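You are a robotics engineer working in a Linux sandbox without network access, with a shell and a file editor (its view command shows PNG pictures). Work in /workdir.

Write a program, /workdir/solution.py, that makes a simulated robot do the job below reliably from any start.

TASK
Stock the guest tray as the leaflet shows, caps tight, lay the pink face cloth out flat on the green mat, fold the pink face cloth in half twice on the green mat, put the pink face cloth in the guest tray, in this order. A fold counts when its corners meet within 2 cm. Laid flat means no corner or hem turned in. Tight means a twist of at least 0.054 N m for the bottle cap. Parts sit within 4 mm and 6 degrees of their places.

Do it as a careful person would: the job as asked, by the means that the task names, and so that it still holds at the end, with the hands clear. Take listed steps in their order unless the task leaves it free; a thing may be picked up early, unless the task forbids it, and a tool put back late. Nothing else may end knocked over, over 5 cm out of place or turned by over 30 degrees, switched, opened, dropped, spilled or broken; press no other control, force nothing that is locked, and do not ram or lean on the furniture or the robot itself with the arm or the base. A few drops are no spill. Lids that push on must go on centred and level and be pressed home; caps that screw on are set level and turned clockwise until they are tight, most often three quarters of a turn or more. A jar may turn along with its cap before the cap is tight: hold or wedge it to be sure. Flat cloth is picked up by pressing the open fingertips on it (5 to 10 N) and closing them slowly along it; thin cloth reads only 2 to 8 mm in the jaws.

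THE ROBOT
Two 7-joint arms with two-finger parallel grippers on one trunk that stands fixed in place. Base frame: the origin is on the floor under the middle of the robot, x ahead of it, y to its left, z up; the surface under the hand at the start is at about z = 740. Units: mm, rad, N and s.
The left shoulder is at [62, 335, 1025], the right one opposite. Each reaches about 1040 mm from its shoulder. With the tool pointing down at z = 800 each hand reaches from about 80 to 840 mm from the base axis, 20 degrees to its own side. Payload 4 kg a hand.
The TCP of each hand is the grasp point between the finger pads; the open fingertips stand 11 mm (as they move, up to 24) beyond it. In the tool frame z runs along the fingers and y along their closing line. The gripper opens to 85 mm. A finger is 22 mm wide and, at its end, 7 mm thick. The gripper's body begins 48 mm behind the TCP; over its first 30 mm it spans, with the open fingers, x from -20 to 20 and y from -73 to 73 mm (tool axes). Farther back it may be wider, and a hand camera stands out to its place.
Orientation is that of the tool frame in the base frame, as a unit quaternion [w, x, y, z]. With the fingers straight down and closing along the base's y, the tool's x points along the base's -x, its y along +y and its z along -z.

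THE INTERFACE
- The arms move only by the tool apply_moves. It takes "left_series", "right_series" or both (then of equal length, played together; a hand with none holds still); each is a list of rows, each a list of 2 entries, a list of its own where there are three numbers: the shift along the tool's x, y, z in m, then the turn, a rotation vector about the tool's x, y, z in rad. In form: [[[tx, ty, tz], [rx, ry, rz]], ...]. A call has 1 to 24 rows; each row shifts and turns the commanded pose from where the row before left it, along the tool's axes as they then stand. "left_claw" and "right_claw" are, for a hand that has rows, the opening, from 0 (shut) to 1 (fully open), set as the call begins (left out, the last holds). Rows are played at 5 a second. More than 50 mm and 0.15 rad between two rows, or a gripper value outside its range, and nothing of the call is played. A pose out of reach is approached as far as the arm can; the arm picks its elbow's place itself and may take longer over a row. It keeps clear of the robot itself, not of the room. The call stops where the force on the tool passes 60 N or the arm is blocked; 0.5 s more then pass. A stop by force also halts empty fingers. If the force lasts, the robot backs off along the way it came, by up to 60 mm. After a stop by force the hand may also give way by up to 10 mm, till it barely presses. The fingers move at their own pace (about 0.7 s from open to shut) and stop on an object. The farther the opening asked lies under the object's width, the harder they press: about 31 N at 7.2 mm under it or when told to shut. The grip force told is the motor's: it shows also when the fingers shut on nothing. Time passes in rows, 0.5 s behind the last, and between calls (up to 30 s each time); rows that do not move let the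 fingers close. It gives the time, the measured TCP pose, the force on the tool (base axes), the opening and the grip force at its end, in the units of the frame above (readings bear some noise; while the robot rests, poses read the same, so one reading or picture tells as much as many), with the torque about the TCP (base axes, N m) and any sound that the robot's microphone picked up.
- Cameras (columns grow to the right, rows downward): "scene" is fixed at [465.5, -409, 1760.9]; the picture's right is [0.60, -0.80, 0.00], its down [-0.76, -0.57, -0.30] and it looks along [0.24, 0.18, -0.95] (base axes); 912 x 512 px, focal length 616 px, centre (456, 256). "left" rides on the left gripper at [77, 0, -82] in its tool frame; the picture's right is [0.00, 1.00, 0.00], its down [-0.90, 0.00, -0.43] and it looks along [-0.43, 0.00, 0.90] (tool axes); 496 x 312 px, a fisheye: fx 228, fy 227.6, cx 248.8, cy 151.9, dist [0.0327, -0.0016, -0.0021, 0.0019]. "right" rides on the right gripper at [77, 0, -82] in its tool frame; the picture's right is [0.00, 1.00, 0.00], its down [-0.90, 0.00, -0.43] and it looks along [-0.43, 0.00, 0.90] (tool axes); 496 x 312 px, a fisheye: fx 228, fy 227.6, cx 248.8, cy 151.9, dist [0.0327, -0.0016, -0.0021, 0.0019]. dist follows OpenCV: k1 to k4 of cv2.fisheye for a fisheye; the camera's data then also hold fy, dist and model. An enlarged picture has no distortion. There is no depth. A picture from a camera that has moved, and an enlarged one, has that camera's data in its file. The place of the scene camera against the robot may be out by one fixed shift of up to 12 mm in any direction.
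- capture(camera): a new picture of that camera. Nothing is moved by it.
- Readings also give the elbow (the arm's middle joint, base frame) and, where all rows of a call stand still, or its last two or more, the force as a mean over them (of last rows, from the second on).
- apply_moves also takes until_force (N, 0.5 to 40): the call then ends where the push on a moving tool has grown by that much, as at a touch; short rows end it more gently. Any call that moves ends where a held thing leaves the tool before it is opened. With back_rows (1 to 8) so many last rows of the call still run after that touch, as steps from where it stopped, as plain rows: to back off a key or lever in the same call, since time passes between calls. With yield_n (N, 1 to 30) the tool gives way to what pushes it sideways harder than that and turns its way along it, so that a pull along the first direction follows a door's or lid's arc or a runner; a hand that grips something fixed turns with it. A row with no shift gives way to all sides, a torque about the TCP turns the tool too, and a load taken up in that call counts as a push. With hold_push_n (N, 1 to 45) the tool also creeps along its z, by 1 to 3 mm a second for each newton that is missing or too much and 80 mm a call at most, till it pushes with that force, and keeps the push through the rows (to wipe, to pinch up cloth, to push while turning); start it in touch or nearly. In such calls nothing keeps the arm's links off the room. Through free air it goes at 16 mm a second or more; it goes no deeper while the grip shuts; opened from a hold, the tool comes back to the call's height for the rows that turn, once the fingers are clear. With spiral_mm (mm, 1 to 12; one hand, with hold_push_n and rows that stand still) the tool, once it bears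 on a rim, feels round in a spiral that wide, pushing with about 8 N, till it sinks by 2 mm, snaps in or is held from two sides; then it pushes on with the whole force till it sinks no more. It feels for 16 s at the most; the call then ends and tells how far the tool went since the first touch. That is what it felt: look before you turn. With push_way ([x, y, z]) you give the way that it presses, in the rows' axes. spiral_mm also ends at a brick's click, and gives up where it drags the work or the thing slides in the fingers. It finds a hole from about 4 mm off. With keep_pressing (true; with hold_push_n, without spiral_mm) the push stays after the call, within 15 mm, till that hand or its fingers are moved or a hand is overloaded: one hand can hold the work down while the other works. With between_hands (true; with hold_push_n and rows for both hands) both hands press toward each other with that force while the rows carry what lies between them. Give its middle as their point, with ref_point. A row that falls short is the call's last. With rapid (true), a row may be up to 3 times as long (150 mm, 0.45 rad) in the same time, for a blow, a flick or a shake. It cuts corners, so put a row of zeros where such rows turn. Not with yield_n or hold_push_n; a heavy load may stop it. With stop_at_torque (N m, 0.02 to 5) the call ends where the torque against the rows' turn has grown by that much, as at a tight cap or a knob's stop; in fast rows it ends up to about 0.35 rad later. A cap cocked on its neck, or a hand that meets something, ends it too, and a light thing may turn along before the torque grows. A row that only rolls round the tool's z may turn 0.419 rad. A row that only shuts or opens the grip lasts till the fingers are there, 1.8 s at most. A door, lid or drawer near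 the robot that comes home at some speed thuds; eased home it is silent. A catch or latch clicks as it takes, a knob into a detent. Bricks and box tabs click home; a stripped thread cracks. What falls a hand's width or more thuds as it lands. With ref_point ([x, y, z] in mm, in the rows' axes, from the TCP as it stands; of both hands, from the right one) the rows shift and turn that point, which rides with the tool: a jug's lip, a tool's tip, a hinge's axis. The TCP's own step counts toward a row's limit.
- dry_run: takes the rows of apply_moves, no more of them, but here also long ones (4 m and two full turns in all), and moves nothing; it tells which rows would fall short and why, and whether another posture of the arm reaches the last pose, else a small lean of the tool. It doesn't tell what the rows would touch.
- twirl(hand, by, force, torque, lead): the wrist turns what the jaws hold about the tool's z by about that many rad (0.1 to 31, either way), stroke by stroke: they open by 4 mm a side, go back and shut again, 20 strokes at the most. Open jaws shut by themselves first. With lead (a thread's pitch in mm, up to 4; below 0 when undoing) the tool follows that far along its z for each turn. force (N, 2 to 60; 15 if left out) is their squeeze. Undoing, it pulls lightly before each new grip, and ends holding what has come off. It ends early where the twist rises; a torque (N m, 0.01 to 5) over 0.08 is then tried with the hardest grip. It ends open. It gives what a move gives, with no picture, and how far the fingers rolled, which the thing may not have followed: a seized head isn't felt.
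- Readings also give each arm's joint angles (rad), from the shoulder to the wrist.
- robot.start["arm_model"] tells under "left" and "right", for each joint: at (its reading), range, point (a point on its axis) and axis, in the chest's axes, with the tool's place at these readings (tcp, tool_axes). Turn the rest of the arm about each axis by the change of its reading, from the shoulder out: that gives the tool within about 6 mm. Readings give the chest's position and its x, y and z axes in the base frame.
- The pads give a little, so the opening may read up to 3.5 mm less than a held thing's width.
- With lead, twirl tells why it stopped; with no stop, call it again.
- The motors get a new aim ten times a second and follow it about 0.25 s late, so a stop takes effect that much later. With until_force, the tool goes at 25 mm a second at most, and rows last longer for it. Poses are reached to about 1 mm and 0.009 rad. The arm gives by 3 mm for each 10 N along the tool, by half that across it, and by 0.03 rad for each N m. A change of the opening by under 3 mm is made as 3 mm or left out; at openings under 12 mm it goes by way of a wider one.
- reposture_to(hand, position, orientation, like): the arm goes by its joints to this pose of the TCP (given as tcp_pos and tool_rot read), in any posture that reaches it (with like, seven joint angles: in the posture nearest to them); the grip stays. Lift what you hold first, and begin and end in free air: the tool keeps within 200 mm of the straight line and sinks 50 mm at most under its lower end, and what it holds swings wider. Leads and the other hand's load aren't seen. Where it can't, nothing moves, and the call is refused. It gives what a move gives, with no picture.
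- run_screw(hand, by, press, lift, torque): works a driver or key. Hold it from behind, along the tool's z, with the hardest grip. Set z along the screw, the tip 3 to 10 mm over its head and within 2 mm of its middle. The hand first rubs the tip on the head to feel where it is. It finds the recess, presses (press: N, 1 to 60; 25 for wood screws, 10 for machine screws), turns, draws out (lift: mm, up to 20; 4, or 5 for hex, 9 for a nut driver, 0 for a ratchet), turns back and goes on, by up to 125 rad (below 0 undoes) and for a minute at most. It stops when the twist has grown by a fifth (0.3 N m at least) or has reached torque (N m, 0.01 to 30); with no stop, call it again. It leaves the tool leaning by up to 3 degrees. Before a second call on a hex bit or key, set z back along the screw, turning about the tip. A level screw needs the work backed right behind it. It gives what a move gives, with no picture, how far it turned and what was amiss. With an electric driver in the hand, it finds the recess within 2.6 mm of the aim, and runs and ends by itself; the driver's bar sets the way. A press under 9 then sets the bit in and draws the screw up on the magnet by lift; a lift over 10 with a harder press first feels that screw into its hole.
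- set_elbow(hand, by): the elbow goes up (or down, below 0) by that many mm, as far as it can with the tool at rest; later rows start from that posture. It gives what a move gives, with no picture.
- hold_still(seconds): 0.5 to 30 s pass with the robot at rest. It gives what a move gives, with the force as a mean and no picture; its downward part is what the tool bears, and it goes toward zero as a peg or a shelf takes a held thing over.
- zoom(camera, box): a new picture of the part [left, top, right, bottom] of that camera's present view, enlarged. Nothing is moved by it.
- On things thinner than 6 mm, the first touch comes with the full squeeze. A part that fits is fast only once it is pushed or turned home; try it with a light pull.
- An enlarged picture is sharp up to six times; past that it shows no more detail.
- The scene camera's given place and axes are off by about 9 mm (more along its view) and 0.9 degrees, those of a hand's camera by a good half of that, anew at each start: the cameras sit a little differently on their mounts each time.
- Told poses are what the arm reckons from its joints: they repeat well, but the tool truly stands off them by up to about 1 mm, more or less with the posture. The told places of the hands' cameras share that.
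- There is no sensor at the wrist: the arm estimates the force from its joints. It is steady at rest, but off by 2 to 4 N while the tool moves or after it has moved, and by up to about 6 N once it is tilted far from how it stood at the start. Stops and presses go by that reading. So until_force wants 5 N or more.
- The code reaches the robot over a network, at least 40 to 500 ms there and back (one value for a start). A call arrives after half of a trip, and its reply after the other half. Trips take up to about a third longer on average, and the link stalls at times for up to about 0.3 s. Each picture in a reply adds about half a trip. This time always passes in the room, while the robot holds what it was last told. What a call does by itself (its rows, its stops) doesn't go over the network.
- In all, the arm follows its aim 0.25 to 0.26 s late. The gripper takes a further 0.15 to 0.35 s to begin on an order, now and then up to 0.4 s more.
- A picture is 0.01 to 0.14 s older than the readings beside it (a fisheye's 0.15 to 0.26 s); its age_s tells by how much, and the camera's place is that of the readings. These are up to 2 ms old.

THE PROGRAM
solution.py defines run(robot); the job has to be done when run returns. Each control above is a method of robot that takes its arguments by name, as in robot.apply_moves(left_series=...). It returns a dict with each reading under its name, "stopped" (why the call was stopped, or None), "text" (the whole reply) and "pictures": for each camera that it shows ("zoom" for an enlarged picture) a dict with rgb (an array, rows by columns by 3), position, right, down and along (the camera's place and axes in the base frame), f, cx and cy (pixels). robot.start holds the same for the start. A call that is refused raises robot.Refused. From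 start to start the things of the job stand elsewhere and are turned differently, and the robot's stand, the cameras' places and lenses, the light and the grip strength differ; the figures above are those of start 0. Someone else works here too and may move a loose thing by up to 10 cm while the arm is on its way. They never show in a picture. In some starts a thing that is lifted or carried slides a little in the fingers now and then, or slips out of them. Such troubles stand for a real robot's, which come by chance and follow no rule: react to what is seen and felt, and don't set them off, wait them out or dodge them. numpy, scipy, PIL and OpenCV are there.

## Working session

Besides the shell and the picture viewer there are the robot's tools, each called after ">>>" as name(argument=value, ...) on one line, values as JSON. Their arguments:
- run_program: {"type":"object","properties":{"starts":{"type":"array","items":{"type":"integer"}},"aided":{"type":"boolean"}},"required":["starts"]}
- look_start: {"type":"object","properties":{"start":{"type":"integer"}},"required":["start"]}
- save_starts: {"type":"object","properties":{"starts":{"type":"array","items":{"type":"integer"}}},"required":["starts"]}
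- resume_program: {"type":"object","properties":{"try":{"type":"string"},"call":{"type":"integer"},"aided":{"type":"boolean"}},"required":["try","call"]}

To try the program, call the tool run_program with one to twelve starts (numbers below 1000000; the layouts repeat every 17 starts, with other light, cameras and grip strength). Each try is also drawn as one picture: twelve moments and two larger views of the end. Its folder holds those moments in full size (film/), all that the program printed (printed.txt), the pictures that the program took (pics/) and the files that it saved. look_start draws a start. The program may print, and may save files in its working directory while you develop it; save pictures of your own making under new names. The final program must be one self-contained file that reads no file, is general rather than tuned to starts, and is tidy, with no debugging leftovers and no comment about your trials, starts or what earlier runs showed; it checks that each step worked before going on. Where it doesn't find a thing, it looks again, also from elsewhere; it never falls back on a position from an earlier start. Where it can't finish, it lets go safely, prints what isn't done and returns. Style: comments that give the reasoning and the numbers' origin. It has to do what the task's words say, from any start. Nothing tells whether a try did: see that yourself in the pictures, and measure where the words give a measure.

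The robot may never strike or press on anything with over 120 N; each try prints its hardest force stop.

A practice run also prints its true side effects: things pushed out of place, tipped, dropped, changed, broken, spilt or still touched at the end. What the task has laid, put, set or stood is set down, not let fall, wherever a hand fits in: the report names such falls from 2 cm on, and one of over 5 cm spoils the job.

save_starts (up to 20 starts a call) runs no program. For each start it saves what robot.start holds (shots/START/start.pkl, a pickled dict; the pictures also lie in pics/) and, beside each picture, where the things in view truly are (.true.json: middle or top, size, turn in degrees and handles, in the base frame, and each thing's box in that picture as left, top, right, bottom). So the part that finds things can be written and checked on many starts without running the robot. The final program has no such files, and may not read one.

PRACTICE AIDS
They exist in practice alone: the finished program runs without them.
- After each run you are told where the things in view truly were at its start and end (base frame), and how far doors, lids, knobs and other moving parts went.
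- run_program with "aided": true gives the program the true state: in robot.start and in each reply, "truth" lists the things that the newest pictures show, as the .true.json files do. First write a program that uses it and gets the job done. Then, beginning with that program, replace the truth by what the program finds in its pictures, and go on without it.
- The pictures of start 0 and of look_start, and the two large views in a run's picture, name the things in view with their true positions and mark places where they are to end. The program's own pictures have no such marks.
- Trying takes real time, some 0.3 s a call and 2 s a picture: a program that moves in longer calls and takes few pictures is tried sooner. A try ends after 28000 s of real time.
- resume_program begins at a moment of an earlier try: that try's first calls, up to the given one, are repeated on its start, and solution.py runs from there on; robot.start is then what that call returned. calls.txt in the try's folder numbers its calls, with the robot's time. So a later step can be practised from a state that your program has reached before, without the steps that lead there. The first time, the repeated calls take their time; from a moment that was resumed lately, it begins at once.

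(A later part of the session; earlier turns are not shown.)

View /tmp/a.png

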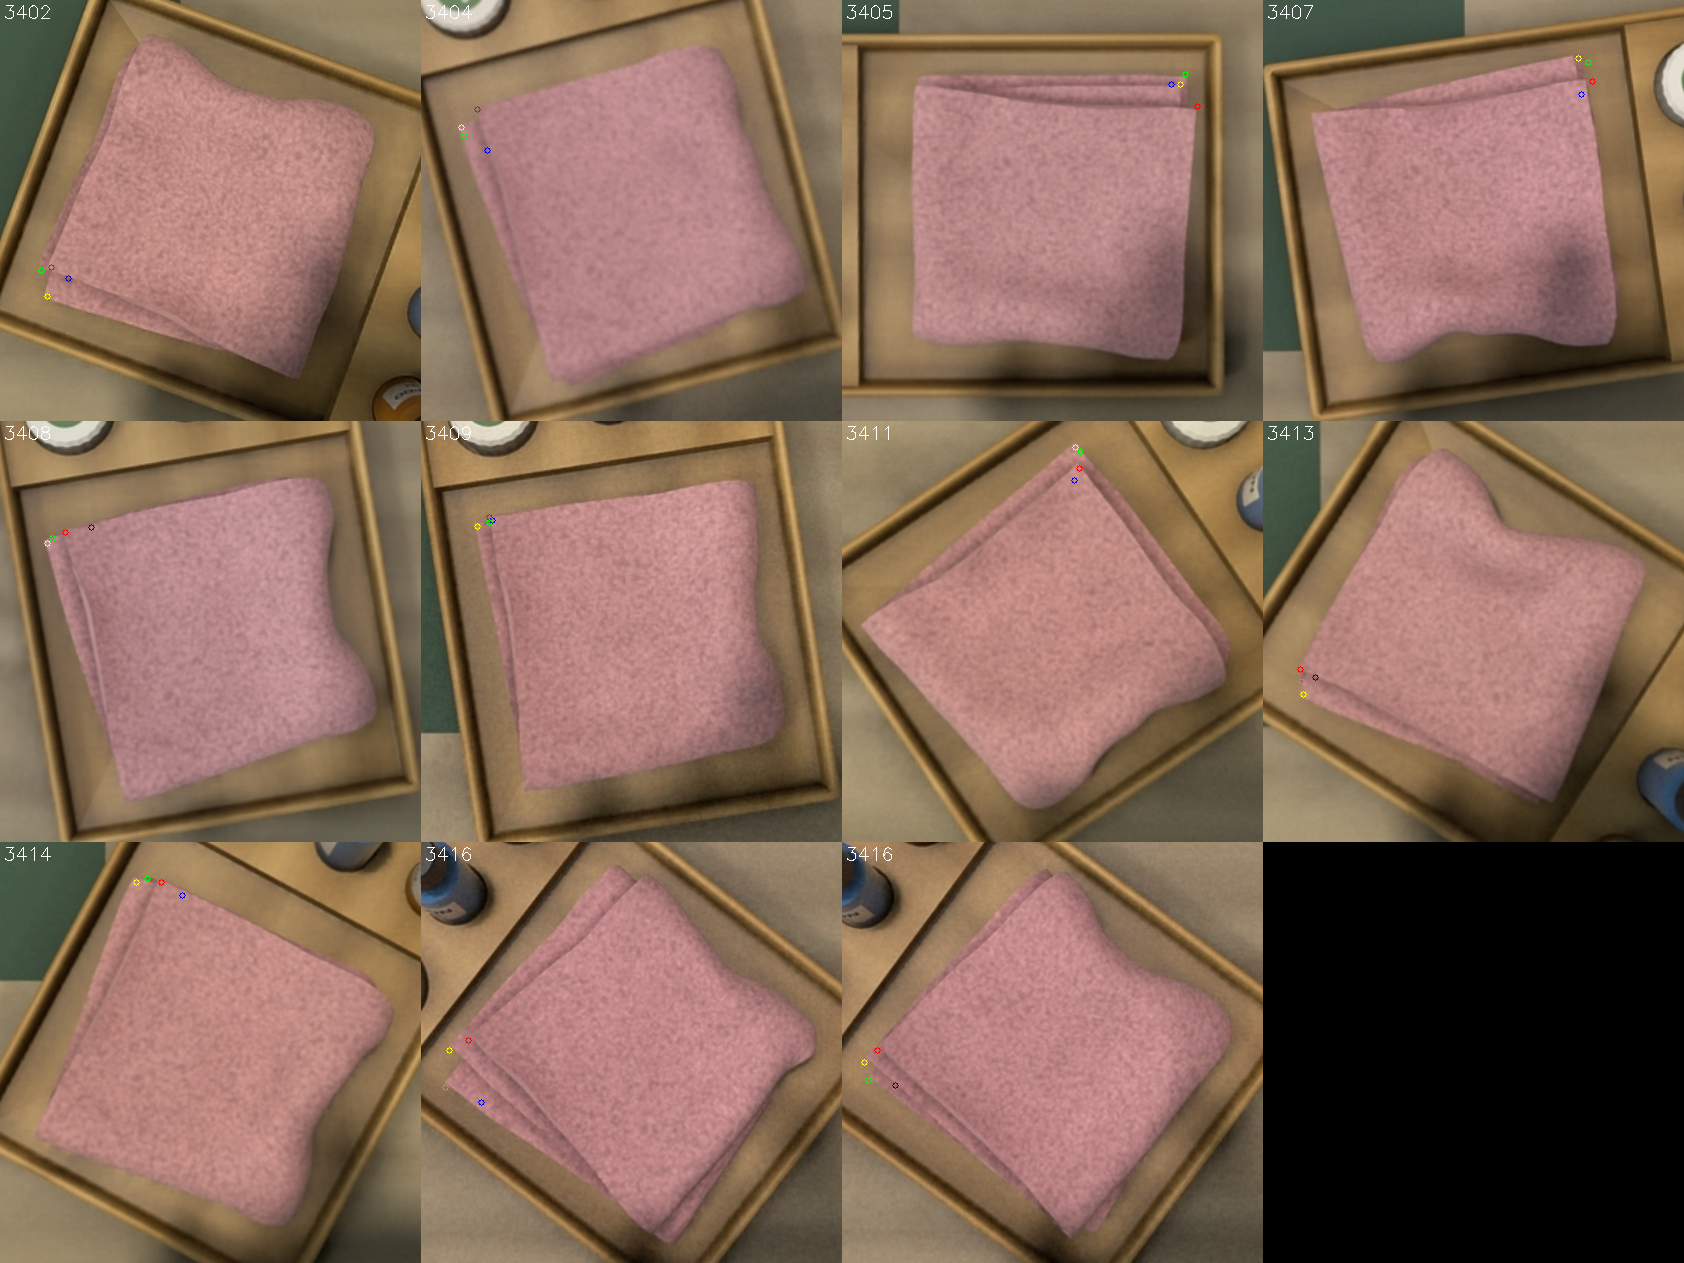

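```bash
cd /workdir; ls; ls dev; wc -l dev/m*.py; cat dev/final.sh; cat dev/x.sh
```

```text
dev
dev_bak1
dev_bak2
dev_bak3
dev_bak4
dev_bak5
dev_bak6
pics
runs
shots
solution.py
start0
base0.py
cm.sh
cp.py
e1.py
e_cap.py
e_end.py
e_fold.py
e_lay.py
e_pat.py
e_snag.py
e_stock1.py
e_stow.py
e_stow2.py
final.sh
last.sh
lay.sh
lib.py
m1_motion.py
m2_vision.py
m2b_find.py
m2c_shape.py
m3_room.py
m4_stock.py
m5_cloth.py
m6_run.py
m9_dev.py
mont.py
off.py
ortho.py
sl.sh
sn.sh
st.py
states.py
stowcall.py
v.sh
x.sh
x_cloth.py
xl.sh
zm.sh
   295 dev/m1_motion.py
   180 dev/m2_vision.py
   240 dev/m2b_find.py
    97 dev/m2c_shape.py
   365 dev/m3_room.py
   471 dev/m4_stock.py
   427 dev/m5_cloth.py
    38 dev/m6_run.py
    99 dev/m9_dev.py
    15 dev/mont.py
  2227 total
#!/bin/bash
cd /workdir/dev; cat m1_motion.py m2_vision.py m2b_find.py m2c_shape.py m3_room.py m4_stock.py m5_cloth.py m6_run.py | grep -v '#DEV' > ../solution.py
python3 -c "exec(open('../solution.py').read())" && echo built; python3 -m pyflakes ../solution.py 2>/dev/null; wc ../solution.py
cd /workdir/dev; cat m1_motion.py m2_vision.py m2b_find.py m2c_shape.py m3_room.py m4_stock.py m5_cloth.py m6_run.py m9_dev.py states.py e1.py > ../solution.py; python3 -c "exec(open(\"../solution.py\").read())" && echo built
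```

```bash
cd /workdir; cat dev/m1*.py
```

```text
"""Stocks the guest tray, then lays the pink face cloth flat, folds it twice and puts it in the tray.

The right hand's camera finds everything. It is calibrated on the spot, because a bottle has less
than a millimetre of play in its well. Each step ends with a look, which decides whether to go on
or to do it again.

Lengths are in mm and angles in degrees, all in the base frame.
"""
import cv2
import numpy as np
from scipy import ndimage
from scipy.optimize import least_squares
from scipy.spatial.transform import Rotation

# ---------------------------------------------------------------- geometry

HANDS = ('left', 'right')
TABLE = 740.0       # the counter's height, as the task gives it; contacts are felt, not assumed
SHOULDER = {'left': np.array([60.0, 330.0, 1025.0]), 'right': np.array([60.0, -330.0, 1025.0])}
TIP = 24.0          # the shut fingertips stand this far beyond the TCP
WRIST = 309.5       # wrist centre behind the TCP, from arm_model
REACH = (290.0, 718.0)  # shoulder to wrist; the links allow 244 to 735, the ends are kept spare


def unit(v):
    return np.asarray(v, float) / (np.linalg.norm(v) + 1e-12)


def way(angle):
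    return np.array([np.cos(np.radians(angle)), np.sin(np.radians(angle))])


def heading(v):
    return float(np.degrees(np.arctan2(v[1], v[0])))


def wrap(angle, period=360.0):
    return (angle + period / 2) % period - period / 2


def perp(v):
    """The vector turned a quarter turn anticlockwise."""
    return np.array([-v[1], v[0]])


def spin(angle):
    return np.column_stack([way(angle), perp(way(angle))])


def dist(a, b):
    return float(np.linalg.norm(np.asarray(a, float) - b))


def pose(xy, z, yaw, lean=(0.0, 0.0)):
    """A hand's pose as six numbers that can be blended linearly.

    xy and z place the shut fingertips. yaw is the heading of the camera's side of the hand; it
    is never wrapped, so a blend cannot cross the wrist's end stop, which lies where the camera
    points back along the arm. lean tips the fingers from straight down toward its direction.
    """
    return np.array([xy[0], xy[1], z, yaw, lean[0], lean[1]], float)


def shifted(p, xy=(0.0, 0.0), z=0.0):
    return p + np.array([xy[0], xy[1], z, 0.0, 0.0, 0.0])


def axes(p):
    lean = Rotation.from_rotvec(np.radians([p[5], -p[4], 0.0])).as_matrix()
    c, s = way(p[3])
    return lean @ np.array([[c, s, 0.0], [s, -c, 0.0], [0.0, 0.0, -1.0]])


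def tcp(p):
    return p[:3] - TIP * axes(p)[:, 2]


def pose_of(position, matrix, near_yaw):
    z = matrix[:, 2]
    lean = unit(z[:2]) * np.degrees(np.arctan2(np.hypot(z[0], z[1]), -z[2]))
    upright = Rotation.from_rotvec(np.radians([-lean[1], lean[0], 0.0])).as_matrix() @ matrix
    tip = position + TIP * z
    return pose(tip, tip[2], near_yaw + wrap(heading(upright[:, 0]) - near_yaw), lean)


def tip_rise(opening):
    """How far the tips draw back as the jaws open: they swing on 57 mm links, 13 mm in all."""
    return 56.9 - np.sqrt(57.15 ** 2 - (opening / 2 - 5.2) ** 2)


def touching(p, opening):
    """The pose moved so that the lowest edges of the open fingertips are where its point was."""
    x, _, z = axes(p).T
    return p + np.append(z * tip_rise(opening) + x * 11 * np.clip(x[2] / 0.1, -1, 1), np.zeros(3))


def hand_balls(p, opening):
    """Balls (centres, radii) that wrap the hand, measured from pictures of it."""
    half = opening / 2
    balls = [(0, 0, -75, 30), (84, 0, -98, 22), (55, 0, -115, 15),      # palm, camera, its stalk
             (-40, 0, -92, 22), (-40, 0, -118, 22), (0, 0, -310, 55)]   # box on the back, wrist
    balls += [(0, 0, z, 41) for z in range(-115, -290, -40)]
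    for side in (-1, 1):
        balls += [(0, side * (half + 3), 10 - tip_rise(opening), 12),
                  (0, side * (half + 8), -15 - tip_rise(opening), 16),
                  (0, side * (30 + 0.5 * half), -52, 25), (0, side * 42, -82, 25),
                  (57, side * 24, -152, 28)]                            # sensor head
    balls = np.array(balls, float)
    return tcp(p) + balls[:, :3] @ axes(p).T, balls[:, 3]


def hand_gap(a, b, opening=40.0):
    (ca, ra), (cb, rb) = hand_balls(a, opening), hand_balls(b, opening)
    return float((np.linalg.norm(ca[:, None] - cb, axis=2) - ra[:, None] - rb).min())


def arm_heading(hand, p):
    return heading(p[:2] - SHOULDER[hand][:2])


def wrist(p):
    return p[:3] - (TIP + WRIST) * axes(p)[:, 2]


def stretch(hand, p):
    return dist(wrist(p), SHOULDER[hand])


def arm_gap(left, right):
    """How far, seen from above, either wrist keeps from the line of the other arm."""
    gaps = []
    for own, other, shoulder in ((left, right, SHOULDER['right']), (right, left, SHOULDER['left'])):
        arm, point = (wrist(other) - shoulder)[:2], (wrist(own) - shoulder)[:2]
        gaps.append(dist(point, arm * np.clip(point @ arm / (arm @ arm), 0, 1)))
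    return min(gaps)


def reachable(hand, p):
    return (REACH[0] <= stretch(hand, p) <= REACH[1]
            and abs(p[3] - arm_heading(hand, p)) <= 150)    # the wrist's stop is at 175


def leaned(hand, p):
    """The pose, leaning outward along the arm just as much as its reach asks."""
    p = p.copy()
    for _ in range(70):
        if stretch(hand, p) <= REACH[1]:
            break
        p[4:] += way(arm_heading(hand, p))
    return p


# ---------------------------------------------------------------- moving

class Trouble(Exception):
    """A step cannot be done; the text tells which."""


class Arms:
    """Plays absolute poses as the relative rows that apply_moves takes."""

    ROW_TIME, ROW_SHIFT, ROW_TURN, ROWS = 0.2, 48.0, 0.145, 24   # just inside the limits

    def __init__(self, robot):
        self.robot = robot
        self.now = robot.start
        self.aim = {h: pose((0, 0), 0, self.wrist_yaw(h)) for h in HANDS}
        self.aim = {h: self.measured(h) for h in HANDS}
        self.adrift = set()     # hands whose commanded pose is only roughly known after a contact
        self.wall = (way(-90), 590.0)   # normal and offset; taken to be close until it is seen
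        self.topped = None      # where the right elbow was when it was last raised

    def wrist_yaw(self, hand):
        """The yaw to within a fraction of a turn, from the last joint, to fix its winding."""
        last = np.degrees(self.now[hand + '_joint angles'][6])
        return arm_heading(hand, self.now[hand + '_tcp_pos']) + (last if hand == 'right' else -last)

    def measured(self, hand):
        w, x, y, z = self.now[hand + '_tool_rot']
        return pose_of(np.array(self.now[hand + '_tcp_pos'], float),
                       Rotation.from_quat([x, y, z, w]).as_matrix(), self.aim[hand][3])

    def width(self, hand):
        return self.now[hand + '_gripper_width']

    def force(self, hand):
        return np.array(self.now.get(hand + '_mean force', self.now[hand + '_force']), float)

    def call(self, name, **args):
        self.now = getattr(self.robot, name)(**args)
        trace(self, name, args)  #DEV
        return self.now

    def resync(self, hand):
        self.aim[hand] = self.measured(hand)

    def mind_elbow(self, goal):
        """Raises the right elbow if the next move might take it to the wall, of which the arm knows nothing.

        The elbow is 72 thick. It drifts to the right by 0.8 for each degree of an anticlockwise
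        roll, and follows the hand by about half.
        """
        normal, offset = self.wall
        step, elbow = goal - self.aim['right'], self.now['right_elbow']
        drift = (0.9 * max(step[3], 0) + 0.6 * max(normal @ step[:2], 0)
                 + 0.15 * np.linalg.norm(step[:3]) + dist(step[4:], 0))
        if offset - normal @ elbow[:2] < 100 + drift and (self.topped is None or dist(elbow, self.topped) > 25):
            self.topped = self.call('set_elbow', hand='right', by=150)['right_elbow']

    def play(self, tracks, opening=None, **options):
        """Plays lists of poses, one a row. Returns why the motion ended early, or None."""
        count = len(next(iter(tracks.values())))
        calls = -(-count // self.ROWS)
        if 'right' in tracks:
            yaws = [self.aim['right'][3]] + [p[3] for p in tracks['right']]
            calls = max(calls, int(np.ceil(np.maximum(np.diff(yaws), 0).sum() / 95)))
        for part in np.array_split(np.arange(count), calls):
            args = dict(options)
            if 'right' in tracks and not options:
                self.mind_elbow(tracks['right'][part[-1]])
            for hand, track in tracks.items():
                rows, last = [], self.aim[hand]
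                for p in (track[i] for i in part):
                    turn = Rotation.from_matrix(axes(last).T @ axes(p)).as_rotvec()
                    shift = axes(last).T @ (tcp(p) - tcp(last)) / 1000
                    rows.append([shift.tolist(), turn.tolist()])
                    last = p
                args[hand + '_series'] = rows
                if opening is not None:
                    args[hand + '_claw'] = min(1.0, opening / 85.0)
            reply = self.call('apply_moves', **args)
            short = any(dist(self.measured(h)[:4], track[part[-1]][:4]) > 5 for h, track in tracks.items())
            cut = reply['stopped'] or ('out of reach' if short and 'out of reach' in reply['text'] else None)
            for hand, track in tracks.items():
                self.aim[hand] = track[part[-1]].copy()
                pushed = bool(cut) or 'hold_push_n' in options or 'yield_n' in options
                moved = dist(track[0][:3], track[part[-1]][:3]) > 5
                if pushed or (hand in self.adrift and moved):
                    self.resync(hand)
                    (self.adrift.add if pushed else self.adrift.discard)(hand)
            if cut:
                return cut
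        return None

    def glide(self, paths, speed=220.0, opening=None, **options):
        """Moves hands together through their waypoints, easing in and out."""
        knots = {h: np.vstack([self.aim[h], np.atleast_2d(path)]) for h, path in paths.items()}
        legs = np.full(len(next(iter(knots.values()))) - 1, 1e-6)       # rows for each leg
        for k in knots.values():
            for i, (a, b) in enumerate(zip(k[:-1], k[1:])):
                turn = np.radians(np.hypot(b[3] - a[3], dist(a[4:], b[4:])))
                shift = dist(a[:3], b[:3])
                legs[i] = max(legs[i], shift / (speed * self.ROW_TIME), turn / self.ROW_TURN,
                              (shift + TIP * turn) / self.ROW_SHIFT)
        marks = np.concatenate([[0.0], np.cumsum(legs)])
        count = int(np.ceil(marks[-1])) + (2 if marks[-1] > 1 else 0)
        while True:
            pace = np.minimum(1.0, np.minimum(np.arange(count) + 1, count - np.arange(count)) / 2.5)
            at = np.cumsum(pace) / pace.sum() * marks[-1]
            tracks = {h: np.column_stack([np.interp(at, marks, k[:, i]) for i in range(6)])
                      for h, k in knots.items()}
            if all(self.fits(self.aim[h], track) for h, track in tracks.items()):
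                return self.play(tracks, opening, **options)
            count += 1

    def fits(self, last, track):
        for p in track:
            turn = Rotation.from_matrix(axes(last).T @ axes(p)).magnitude()
            if turn > self.ROW_TURN + 0.003 or dist(tcp(p), tcp(last)) > self.ROW_SHIFT + 1:
                return False
            last = p
        return True

    def go(self, hand, path, speed=220.0, opening=None, **options):
        return self.glide({hand: path}, speed, opening, **options)

    def stay(self, hands, rows=1, opening=None, **options):
        """Rows without motion: for the fingers, a press, or a steady force reading."""
        return self.play({h: [self.aim[h]] * rows for h in hands}, opening, **options)

    def screw(self, hand, by, press, step=8.0, **options):
        """Turns a hand clockwise about its own axis under a steady press. Returns why it stopped, or None.

        Steps of more than about 8 degrees a row would be made up by swinging the elbow.
        """
        count = int(np.ceil(by / step))
        for part in np.array_split(np.arange(count), -(-count // self.ROWS)):
            rows = [[[0, 0, 0], [0, 0, np.radians(by) / count]]] * len(part)
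            reply = self.call('apply_moves', **{hand + '_series': rows}, **options,
                              hold_push_n=press, keep_pressing=True)
            self.aim[hand][3] -= by * len(part) / count / (2 if reply['stopped'] else 1)
            self.resync(hand)
            if reply['stopped']:
                return reply['stopped']
        return None
```

```bash
cd /workdir; cat dev/m2_vision.py dev/m2b_find.py
```

```text
# ---------------------------------------------------------------- pictures

CAMERA_AT = np.array([77.0, 0.0, -82.0])    # a hand's camera in the tool frame


class View:
    """A picture with its camera. fix is the mount's error: a shift and a turn in camera axes."""

    def __init__(self, picture, fix):
        self.picture = picture
        self.rgb = picture['rgb']
        told = np.column_stack([picture['right'], picture['down'], picture['along']])
        self.place = np.asarray(picture['position'], float) + told @ fix[:3]
        self.axes = told @ Rotation.from_rotvec(np.radians(fix[3:])).as_matrix()
        self.focal = np.array([picture['f'], picture.get('fy', picture['f'])])
        self.centre = np.array([picture['cx'], picture['cy']]) - 0.5    # pixel 0 spans 0 to 1
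        self.fisheye = picture.get('model') == 'fisheye'

    def bend(self, angle):
        k, t = self.picture['dist'], angle ** 2
        return angle * (1 + t * (k[0] + t * (k[1] + t * (k[2] + t * k[3]))))

    def pixel(self, points):
        d = (np.asarray(points, float) - self.place) @ self.axes
        if self.fisheye:
            r = np.hypot(d[..., 0], d[..., 1]) + 1e-9
            scale = self.bend(np.minimum(np.arctan2(r, d[..., 2]), 1.5)) / r
        else:
            scale = 1 / np.maximum(d[..., 2], 1e-3)
        return self.centre + self.focal * d[..., :2] * scale[..., None]

    def ray(self, pixels):
        d = (np.asarray(pixels, float) - self.centre) / self.focal
        if self.fisheye:
            r = np.hypot(d[..., 0], d[..., 1]) + 1e-9
            angle = r.copy()
            for _ in range(6):
                angle = angle + (r - self.bend(angle))
            d = d * (np.tan(angle) / r)[..., None]
        return np.concatenate([d, np.ones_like(d[..., :1])], -1) @ self.axes.T

    def ground(self, pixels, z):
        """Where the pixels' rays meet the level z."""
        ray = self.ray(pixels)
        return self.place[:2] + ray[..., :2] * ((z - self.place[2]) / ray[..., 2:])

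    def lifted(self, xy, seen_at, truly_at):
        """Where points that were mapped at one level lie if they truly are at another."""
        share = (self.place[2] - truly_at) / (self.place[2] - seen_at)
        return self.place[:2] + (np.asarray(xy) - self.place[:2]) * share

    def sample(self, points, image=None):
        uv = self.pixel(points).astype(np.float32)
        flat = uv.reshape(len(uv), -1, 2)
        out = cv2.remap(self.rgb if image is None else image, flat, None, cv2.INTER_LINEAR)
        return out.reshape(uv.shape[:-1] + out.shape[2:])


def at_level(xy, z):
    xy = np.asarray(xy, float)
    return np.concatenate([xy, np.broadcast_to(z, xy.shape[:-1])[..., None]], -1)


def chroma(rgb):
    """log(red / green) and log(blue / green): these change little with light and shade."""
    logs = np.log(rgb.astype(np.float32) + 4)
    return logs[..., 0] - logs[..., 1], logs[..., 2] - logs[..., 1]


class Plan:
    """A view redrawn as seen from straight above, true for things at the level z."""

    def __init__(self, view, middle, half, z, step=1.0):
        self.view, self.z, self.step = view, z, step
        self.origin = np.asarray(middle[:2], float) - half
        count = int(2 * half / step) + 1
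        self.grid = self.origin + step * np.stack(np.meshgrid(*[np.arange(count)] * 2), -1)
        points = at_level(self.grid, z)
        self.rgb = view.sample(points)
        self.seen = view.sample(points, np.full(view.rgb.shape[:2], 255, np.uint8)) == 255
        smooth = cv2.GaussianBlur(self.rgb.astype(np.float32), (0, 0), 0.9)
        self.grey = smooth.mean(2)
        self.red, self.blue = chroma(smooth)
        # Wood, tray, orange and greys all lie on one line in chroma; across it the pink cloth
        # reads about +0.32 and the green mat about -0.35.
        self.rosy = self.red + 0.6 * self.blue
        self.warm = self.red - self.blue    # along that line: greys 0, wood 0.3, the tray 0.75
        self.lit = self.seen & (self.grey > 0.25 * np.median(self.grey[self.seen], overwrite_input=True)
                                if self.seen.any() else False)

    def index(self, xy):
        return (np.asarray(xy, float) - self.origin) / self.step

    def value(self, image, xy):
        ij = self.index(xy)
        return ndimage.map_coordinates(image.astype(np.float32), [ij[..., 1], ij[..., 0]], order=1)

    def tidy(self, mask, size):
        """Removes specks, then fills cracks, of about this size."""
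        k = cv2.getStructuringElement(cv2.MORPH_ELLIPSE, (int(size / self.step) | 1,) * 2)
        mask = cv2.morphologyEx(mask.astype(np.uint8), cv2.MORPH_OPEN, k)
        return cv2.morphologyEx(mask, cv2.MORPH_CLOSE, k) > 0

    def outlines(self, mask, least):
        """The outlines of the mask's patches of at least this area, the largest first."""
        found = cv2.findContours(mask.astype(np.uint8), cv2.RETR_EXTERNAL, cv2.CHAIN_APPROX_NONE)[0]
        lines = [self.origin + self.step * c[:, 0].astype(float) for c in found]
        return sorted((c for c in lines if area(c) >= least), key=area, reverse=True)

    def pink(self):
        sure = self.tidy(self.lit & (self.rosy > 0.16) & (self.blue > -0.3), 7)
        if not sure.any():
            return sure
        # The white balance follows what fills the picture, so the cut follows the cloth's own hue.
        cut = np.median(self.rosy[sure]) - 0.17
        near = ndimage.binary_dilation(sure, iterations=int(10 / self.step))
        bright = self.grey > 0.3 * np.percentile(self.grey[sure], 75)      # the black fingers may be tinged too
        return self.tidy(self.lit & near & bright & (self.rosy > cut) & (self.blue > -0.35), 2)

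    def green(self):
        return self.tidy(self.lit & (self.rosy < -0.15) & (self.red < -0.06) & (self.blue < 0.05), 3)


def area(outline):
    return abs(cv2.contourArea(np.asarray(outline, np.float32)))


def evened(outline):
    """The outline anticlockwise, lightly smoothed, with a point every millimetre."""
    if cv2.contourArea(outline.astype(np.float32), True) < 0:
        outline = outline[::-1]
    ring = ndimage.gaussian_filter1d(outline, 1.0, axis=0, mode='wrap')
    ring = np.vstack([ring, ring[:1]])
    along = np.concatenate([[0], np.cumsum(np.linalg.norm(np.diff(ring, axis=0), axis=1))])
    at = np.arange(0, along[-1] - 0.5)
    return np.column_stack([np.interp(at, along, ring[:, i]) for i in (0, 1)])


class Eyes:
    """Takes pictures and keeps each camera's mounting error."""

    def __init__(self, arms):
        self.arms = arms
        self.fix = {camera: np.zeros(6) for camera in HANDS}
        self.models = {}

    def capture(self, camera):
        reply = self.arms.robot.capture(camera=camera)
        note_truth(reply)  #DEV
        self.models[camera] = reply['pictures'][camera]
        return View(self.models[camera], self.fix[camera])

    def lens(self, camera):
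        """The camera's whole view as it now stands, for aiming an enlargement; no picture."""
        if camera not in self.models:
            return self.capture(camera)
        p = self.arms.measured(camera)
        own = axes(p) @ np.array([[0, -0.902, -0.431], [1, 0, 0], [0, -0.431, 0.902]])
        return View(dict(self.models[camera], position=tcp(p) + axes(p) @ CAMERA_AT,
                         right=own[:, 0], down=own[:, 1], along=own[:, 2]), self.fix[camera])

    def close_up(self, camera, middle, half, z):
        """An enlarged picture that takes in the disc of this radius."""
        lens = self.lens(camera)
        ring = lens.pixel(at_level(middle[:2] + half * way(np.arange(0, 360, 15)).T, z))
        size = lens.rgb.shape[1::-1]
        low = np.clip(ring.min(0), 0, np.subtract(size, 24))
        high = np.clip(ring.max(0), low + 24, size)
        reply = self.arms.robot.zoom(camera=camera, box=[int(v) for v in (*low, *high)])
        note_truth(reply)  #DEV
        return View(reply['pictures']['zoom'], self.fix[camera])


def vantage(xy, height, yaw, lean):
    """A pose that puts a hand's camera this high straight above a point."""
    p = pose(xy, 0, yaw, lean * way(yaw))
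    p[:3] += at_level(xy, TABLE + height) - (tcp(p) + axes(p) @ CAMERA_AT)
    return p


# ---------------------------------------------------------------- round things

def tones(rgb, blur):
    """Log brightness and the two chromas as channels, weighted so that their edges count alike."""
    smooth = cv2.GaussianBlur(rgb.astype(np.float32), (0, 0), blur)
    red, blue = chroma(smooth)
    return np.dstack([0.5 * np.log(smooth.mean(2) + 4), 1.5 * red, blue])


def rim_score(plan, radius):
    """For each cell, how clear an edge runs round it at this radius, from 0 to 1."""
    tone = tones(plan.rgb, 0.8 / plan.step)
    gy, gx = np.gradient(tone, plan.step, axis=(0, 1))
    total = np.zeros(tone.shape[:2], np.float32)
    angles = np.arange(0, 360, 15)
    for c, s in way(angles).T:
        across = np.linalg.norm(gx * c + gy * s, axis=2)
        along = np.linalg.norm(gy * c - gx * s, axis=2)
        edge = np.clip((across - along) / 0.05, 0, 1).astype(np.float32) * plan.seen
        shift = np.float32([[1, 0, -c * radius / plan.step], [0, 1, -s * radius / plan.step]])
        total += cv2.warpAffine(edge, shift, total.shape[::-1])
    return total / len(angles)


def fit_circle(view, guess, z, radius, slack=2.5):
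    """A level circle's middle, from the edge found along 72 spokes, and the share that agree."""
    spokes = way(np.arange(0, 360, 5)).T
    middle = np.asarray(guess, float)
    for reach in (slack, 1.5):
        radii = radius + np.arange(-reach - 1, reach + 1.01, 0.1)
        strip = view.sample(at_level(middle + spokes[:, None] * radii[:, None], z))
        tone = tones(cv2.GaussianBlur(strip.astype(np.float32), (0, 0), 2.5, sigmaY=0.5), 0.5)
        slope = np.linalg.norm(np.gradient(tone, 0.1, axis=1), axis=2)[:, 10:-10]
        found = middle + spokes * radii[10:-10][slope.argmax(1)][:, None]
        weight = np.clip(slope.max(1) / 0.08, 0, 1)
        fit = least_squares(lambda c: np.append((np.linalg.norm(found - c[:2], axis=1) - c[2]) * weight,
                                                2 * (c[2] - radius)),
                            [*middle, radius], loss='cauchy', f_scale=0.3)
        middle = fit.x[:2]
    miss = np.abs(np.linalg.norm(found - middle, axis=1) - fit.x[2])
    fit_circle.radius = fit.x[2]  #DEV
    return middle, float(np.mean((miss < 0.6) & (weight > 0.3)))


# ---------------------------------------------------------------- the tray and its parts

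# The tray as measured in pictures of it; its x points away from the end with the wells.
TRAY_HALF = np.array([130.0, 93.0])
RIM, BLOCK, FLOOR = TABLE + 20, TABLE + 15, TABLE + 5   # rim's top, wells' top, every bottom
INSIDE, INSIDE_HALF = np.array([34.0, 0.0]), np.array([89.0, 86.0])     # the open part
# The leaflet's plan: orange shampoo in the small end well, blue lotion next, soap in the big one.
# The radii are those halfway down the wells' 1 mm chamfers.
WELLS = {'shampoo': ((-92.0, 59.0), 15.75), 'lotion': ((-92.0, 7.0), 15.75), 'soap': ((-92.0, -53.0), 22.75)}
# Each part: its diameter and height, and the radius of the disc on its top by which it is found
# (a bottle's white seal, the soap's green label).
PARTS = {'shampoo': (30.0, 70.0, 6.7), 'lotion': (30.0, 70.0, 6.7),
         'soap': (44.0, 24.0, 12.7), 'cap': (23.0, 17.0, 10.9)}


class Tray:
    def __init__(self, middle, yaw):
        self.middle, self.yaw = np.asarray(middle, float), float(yaw)

    def at(self, local):
        return self.middle + np.asarray(local, float) @ spin(self.yaw).T

    def local(self, xy):
        return (np.asarray(xy, float) - self.middle) @ spin(self.yaw)

    def well(self, kind):
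        return self.at(WELLS[kind][0])

    def corners(self):
        return self.at(TRAY_HALF * [(1, 1), (-1, 1), (-1, -1), (1, -1)])

    def outside(self, xy):
        """The distance beyond the rim; below zero within it."""
        over = np.abs(self.local(xy)) - TRAY_HALF
        return np.linalg.norm(np.maximum(over, 0), axis=-1) + np.minimum(over.max(-1), 0)


def find_tray(view, around, half=420.0):
    """The tray's outline, good to a few mm but not yet which end is which, and its score."""
    plan = Plan(view, around, half, RIM - 4, 4.0)
    ground = plan.lit & (np.abs(plan.rosy) < 0.13)
    if ground.sum() < 2000:
        return None, 0.0
    # The tray is about 0.4 warmer than the counter, which fills most of any wide picture. What is
    # hidden counts neither way, and nor does the pink cloth, which may lie in the tray or beside it.
    warm = plan.warm - np.median(plan.warm[ground & (plan.warm > np.percentile(plan.warm[ground], 30))])
    vote = np.where((warm > 0.15) & (plan.rosy < 0.13) & (plan.rosy > -0.2), 1.0, -1.0) * (plan.lit & ~plan.pink())
    vote = np.pad(vote.astype(np.float32), 48)
    cells = 4.0 * np.stack(np.meshgrid(*[np.arange(-48, 49)] * 2), -1)
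    best = (0.0, None)
    for yaw in range(0, 180, 3):
        beyond = Tray((0, 0), yaw).outside(cells)
        inner, outer = beyond < 0, (beyond >= 0) & (beyond < 24)
        stencil = (inner / inner.sum() - outer / outer.sum()).astype(np.float32) / 2
        score = cv2.matchTemplate(vote, stencil, cv2.TM_CCORR)
        if score.max() > best[0]:
            best = (float(score.max()), Tray(plan.grid[np.unravel_index(score.argmax(), score.shape)], yaw))
    return best[1], best[0]


def fit_rim(view, tray):
    """Snaps the tray's outline to where its colour ends. Returns it and the share that agree."""
    spots, normals = [], []
    for axis, side in ((0, 1), (0, -1), (1, 1), (1, -1)):
        normal = side * np.eye(2)[axis]
        for t in np.linspace(-0.9, 0.9, 30):
            spots.append((normal + t * np.eye(2)[1 - axis]) * TRAY_HALF)
            normals.append(normal)
    spots, normals = np.array(spots), np.array(normals)
    for reach in (12.0, 4.0):
        out = normals @ spin(tray.yaw).T
        # A side that faces the camera ends at its foot, any other at its top.
        level = np.where(((view.place[:2] - tray.at(spots)) * out).sum(1) > 0, TABLE, RIM - 1)
        steps = np.arange(-reach - 3, reach + 3.01, 0.25)
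        line = tray.at(spots)[:, None] + out[:, None] * steps[:, None]
        strip = view.sample(at_level(line, level[:, None])).astype(np.float32)
        red, blue = chroma(cv2.GaussianBlur(strip, (0, 0), 4, sigmaY=0.6))
        # The rim is 0.25 or more warmer than what lies beyond it; steps further in must not count.
        warm = np.minimum(red - blue, (red - blue)[:, -6:].mean(1, keepdims=True) + 0.25)
        drop = -np.gradient(warm, 0.25, axis=1)[:, 12:-12]
        found = line[np.arange(len(line)), 12 + drop.argmax(1)]
        weight = np.clip(drop.max(1) / 0.05, 0, 1)
        # Blur carries the colour outward by up to 3 all round; that margin is the fourth unknown.
        fit = least_squares(lambda t: (((Tray(t[:2], t[2]).local(found) - spots) * normals).sum(1) - t[3]) * weight,
                            [*tray.middle, tray.yaw, 1.0], loss='cauchy', f_scale=1.0,
                            bounds=([-np.inf] * 3 + [-0.5], [np.inf] * 3 + [3.0]))
        tray = Tray(fit.x[:2], fit.x[2])
    return tray, float(np.mean((np.abs(fit.fun) < 2.0) & (weight > 0.5)))


def find_circle(view, guess, z, radius, within):
    """The clearest circle of this size near the guess, or None."""
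    plan = Plan(view, guess, radius + within + 3, z, 0.5)
    score = rim_score(plan, radius) * (np.linalg.norm(plan.grid - guess, axis=2) <= within)
    if score.max() < 0.5:
        return None
    best = ndimage.gaussian_filter(score, 1.5)
    middle, agree = fit_circle(view, plan.grid[np.unravel_index(best.argmax(), best.shape)], z, radius)
    return middle if agree > 0.5 else None


def find_well(view, guess, radius, within):
    """A well's middle, or None. Both edges of the chamfer are fitted: one alone misleads by 0.7 mm."""
    rough = find_circle(view, guess, BLOCK, radius, within)
    if rough is None:
        return None
    plan = Plan(view, rough, radius + 5, BLOCK, 0.125)
    slope = np.linalg.norm(np.gradient(np.log(plan.grey + 4), plan.step), axis=0)
    edge = np.log(ndimage.gaussian_filter(slope, 0.7) + 0.03)
    edge -= ndimage.gaussian_filter(edge, 0.5 / plan.step)      # thin lines count, shadows do not
    spokes = way(np.arange(0, 360, 5)).T
    shifts = np.stack(np.meshgrid(*[np.arange(-2.4, 2.41, 0.12)] * 2), -1).reshape(-1, 2)
    scores = []
    for r in radius + np.arange(-0.45, 1.0, 0.15):      # wells differ in their play
        rings = np.vstack([rough + spokes * (r + 0.5), view.lifted(rough + spokes * (r - 0.5), BLOCK - 1, BLOCK)])
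        scores.append(plan.value(edge, rings + shifts[:, None]).sum(1))
    find_well.r = radius - 0.45 + 0.15 * np.max(scores, 1).argmax()  #DEV
    return rough + shifts[np.max(scores, 0).argmax()]


def find_parts(view, kind, around, half, z=None):
    """Where parts of this kind stand upright, the clearest first."""
    _, height, radius = PARTS[kind]
    z = FLOOR + height if z is None else z
    plan = Plan(view, around, half, z, 0.5 if half < 60 else 0.8)
    score = ndimage.gaussian_filter(rim_score(plan, radius), 0.6 / plan.step)
    peaks = (score == ndimage.maximum_filter(score, int(radius / plan.step))) & (score > 0.6)
    spokes = way(np.arange(0, 360, 10)).T
    found = []
    for guess in plan.grid[peaks][np.argsort(-score[peaks])][:40]:
        (red, blue, grey), (red_out, blue_out, grey_out) = (
            [plan.value(channel, guess + r * spokes) for channel in (plan.red, plan.blue, plan.grey)]
            for r in (0.75 * radius, radius + 3))
        red, blue, grey = np.median(red), np.median(blue), np.median(grey)
        plain = abs(red) < 0.2 and abs(blue) < 0.27
        if kind == 'lotion':
            fits = plain and np.mean((red_out < red - 0.2) & (blue_out > blue + 0.12)) > 0.35
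        elif kind == 'shampoo':
            fits = plain and np.mean((red_out > red + 0.35) & (blue_out < blue - 0.75)) > 0.35
        elif kind == 'soap':
            fits = np.mean((red_out > red + 0.12) & (blue_out > blue + 0.1) & (grey_out > 1.3 * grey)) > 0.7
        else:
            bottle = (blue_out > blue + 0.12) | (red_out > red + 0.45)
            fits = (plain and grey < np.median(plan.grey[plan.seen]) and red - blue < 0.22
                    and (z > RIM + 20 or bottle.mean() < 0.3))
        if fits:
            middle, agree = fit_circle(view, guess, z, radius)
            if agree > 0.6 and all(dist(middle, other) > 2 * radius for other in found):
                found.append(middle)
    return found


def find_label(sightings, kind):
    """The heading of a standing bottle's label, or None. It is 140 degrees wide and 22 to 46 up.

    sightings are views from all round, each with the bottle's place as that view shows it.
    """
    around = np.arange(360.0)
    steps, counts = np.zeros(360), np.zeros(360)
    for view, xy in sightings:
        wall = np.array([at_level(xy + PARTS['lotion'][0] / 2 * way(around).T, TABLE + z) for z in range(25, 45)])
        # White stands out in the colour that the bottle lacks; the upper quartile skips the print.
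        white = np.log(np.percentile(view.sample(wall)[..., 0 if kind == 'lotion' else 2], 75, axis=0) + 4)
        facing = np.abs(wrap(around - heading(view.place[:2] - xy))) < 50
        steps += facing * (np.roll(white, -3) - np.roll(white, 3))
        counts += facing
    steps = ndimage.gaussian_filter1d(steps / np.maximum(counts, 1), 2.0, mode='wrap')
    score = np.roll(steps, 70) - np.roll(steps, -70)
    if score.max() < 0.35:
        return None
    # Each edge is placed by itself; their mean is free of any error in the label's width.
    near = score.argmax() + np.arange(-14, 15)
    edges = [np.maximum(sign * steps[(near - sign * 70) % 360], 0) ** 3 for sign in (1, -1)]
    return float(np.mean([near @ edge / edge.sum() for edge in edges if edge.max() > 0.15 ** 3]) % 360)


def find_lettering(view, xy):
    """The heading, to within a half turn, of the white word on the soap's label."""
    _, height, radius = PARTS['soap']
    plan = Plan(view, xy, radius, FLOOR + height, 0.2)
    disc = np.linalg.norm(plan.grid - xy, axis=2) < radius - 1.5
    ink = disc & (plan.grey > np.percentile(plan.grey[disc], [50, 98]).mean())
    return heading(fit_line(plan.grid[ink], way(0))[1]) - 1.6     # the letters' ink slants by this much


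def border(points, facing, spread):
    """The straight side of a patch that faces about this way, as (normal, offset)."""
    sides = []
    for angle in np.arange(facing - spread, facing + spread + 0.1, 0.5):
        reach = points @ way(angle)
        offset = np.percentile(reach, 99.8)
        sides.append((np.sum(reach > offset - 8), angle, offset))
    _, angle, offset = max(sides)
    return way(angle), offset
```

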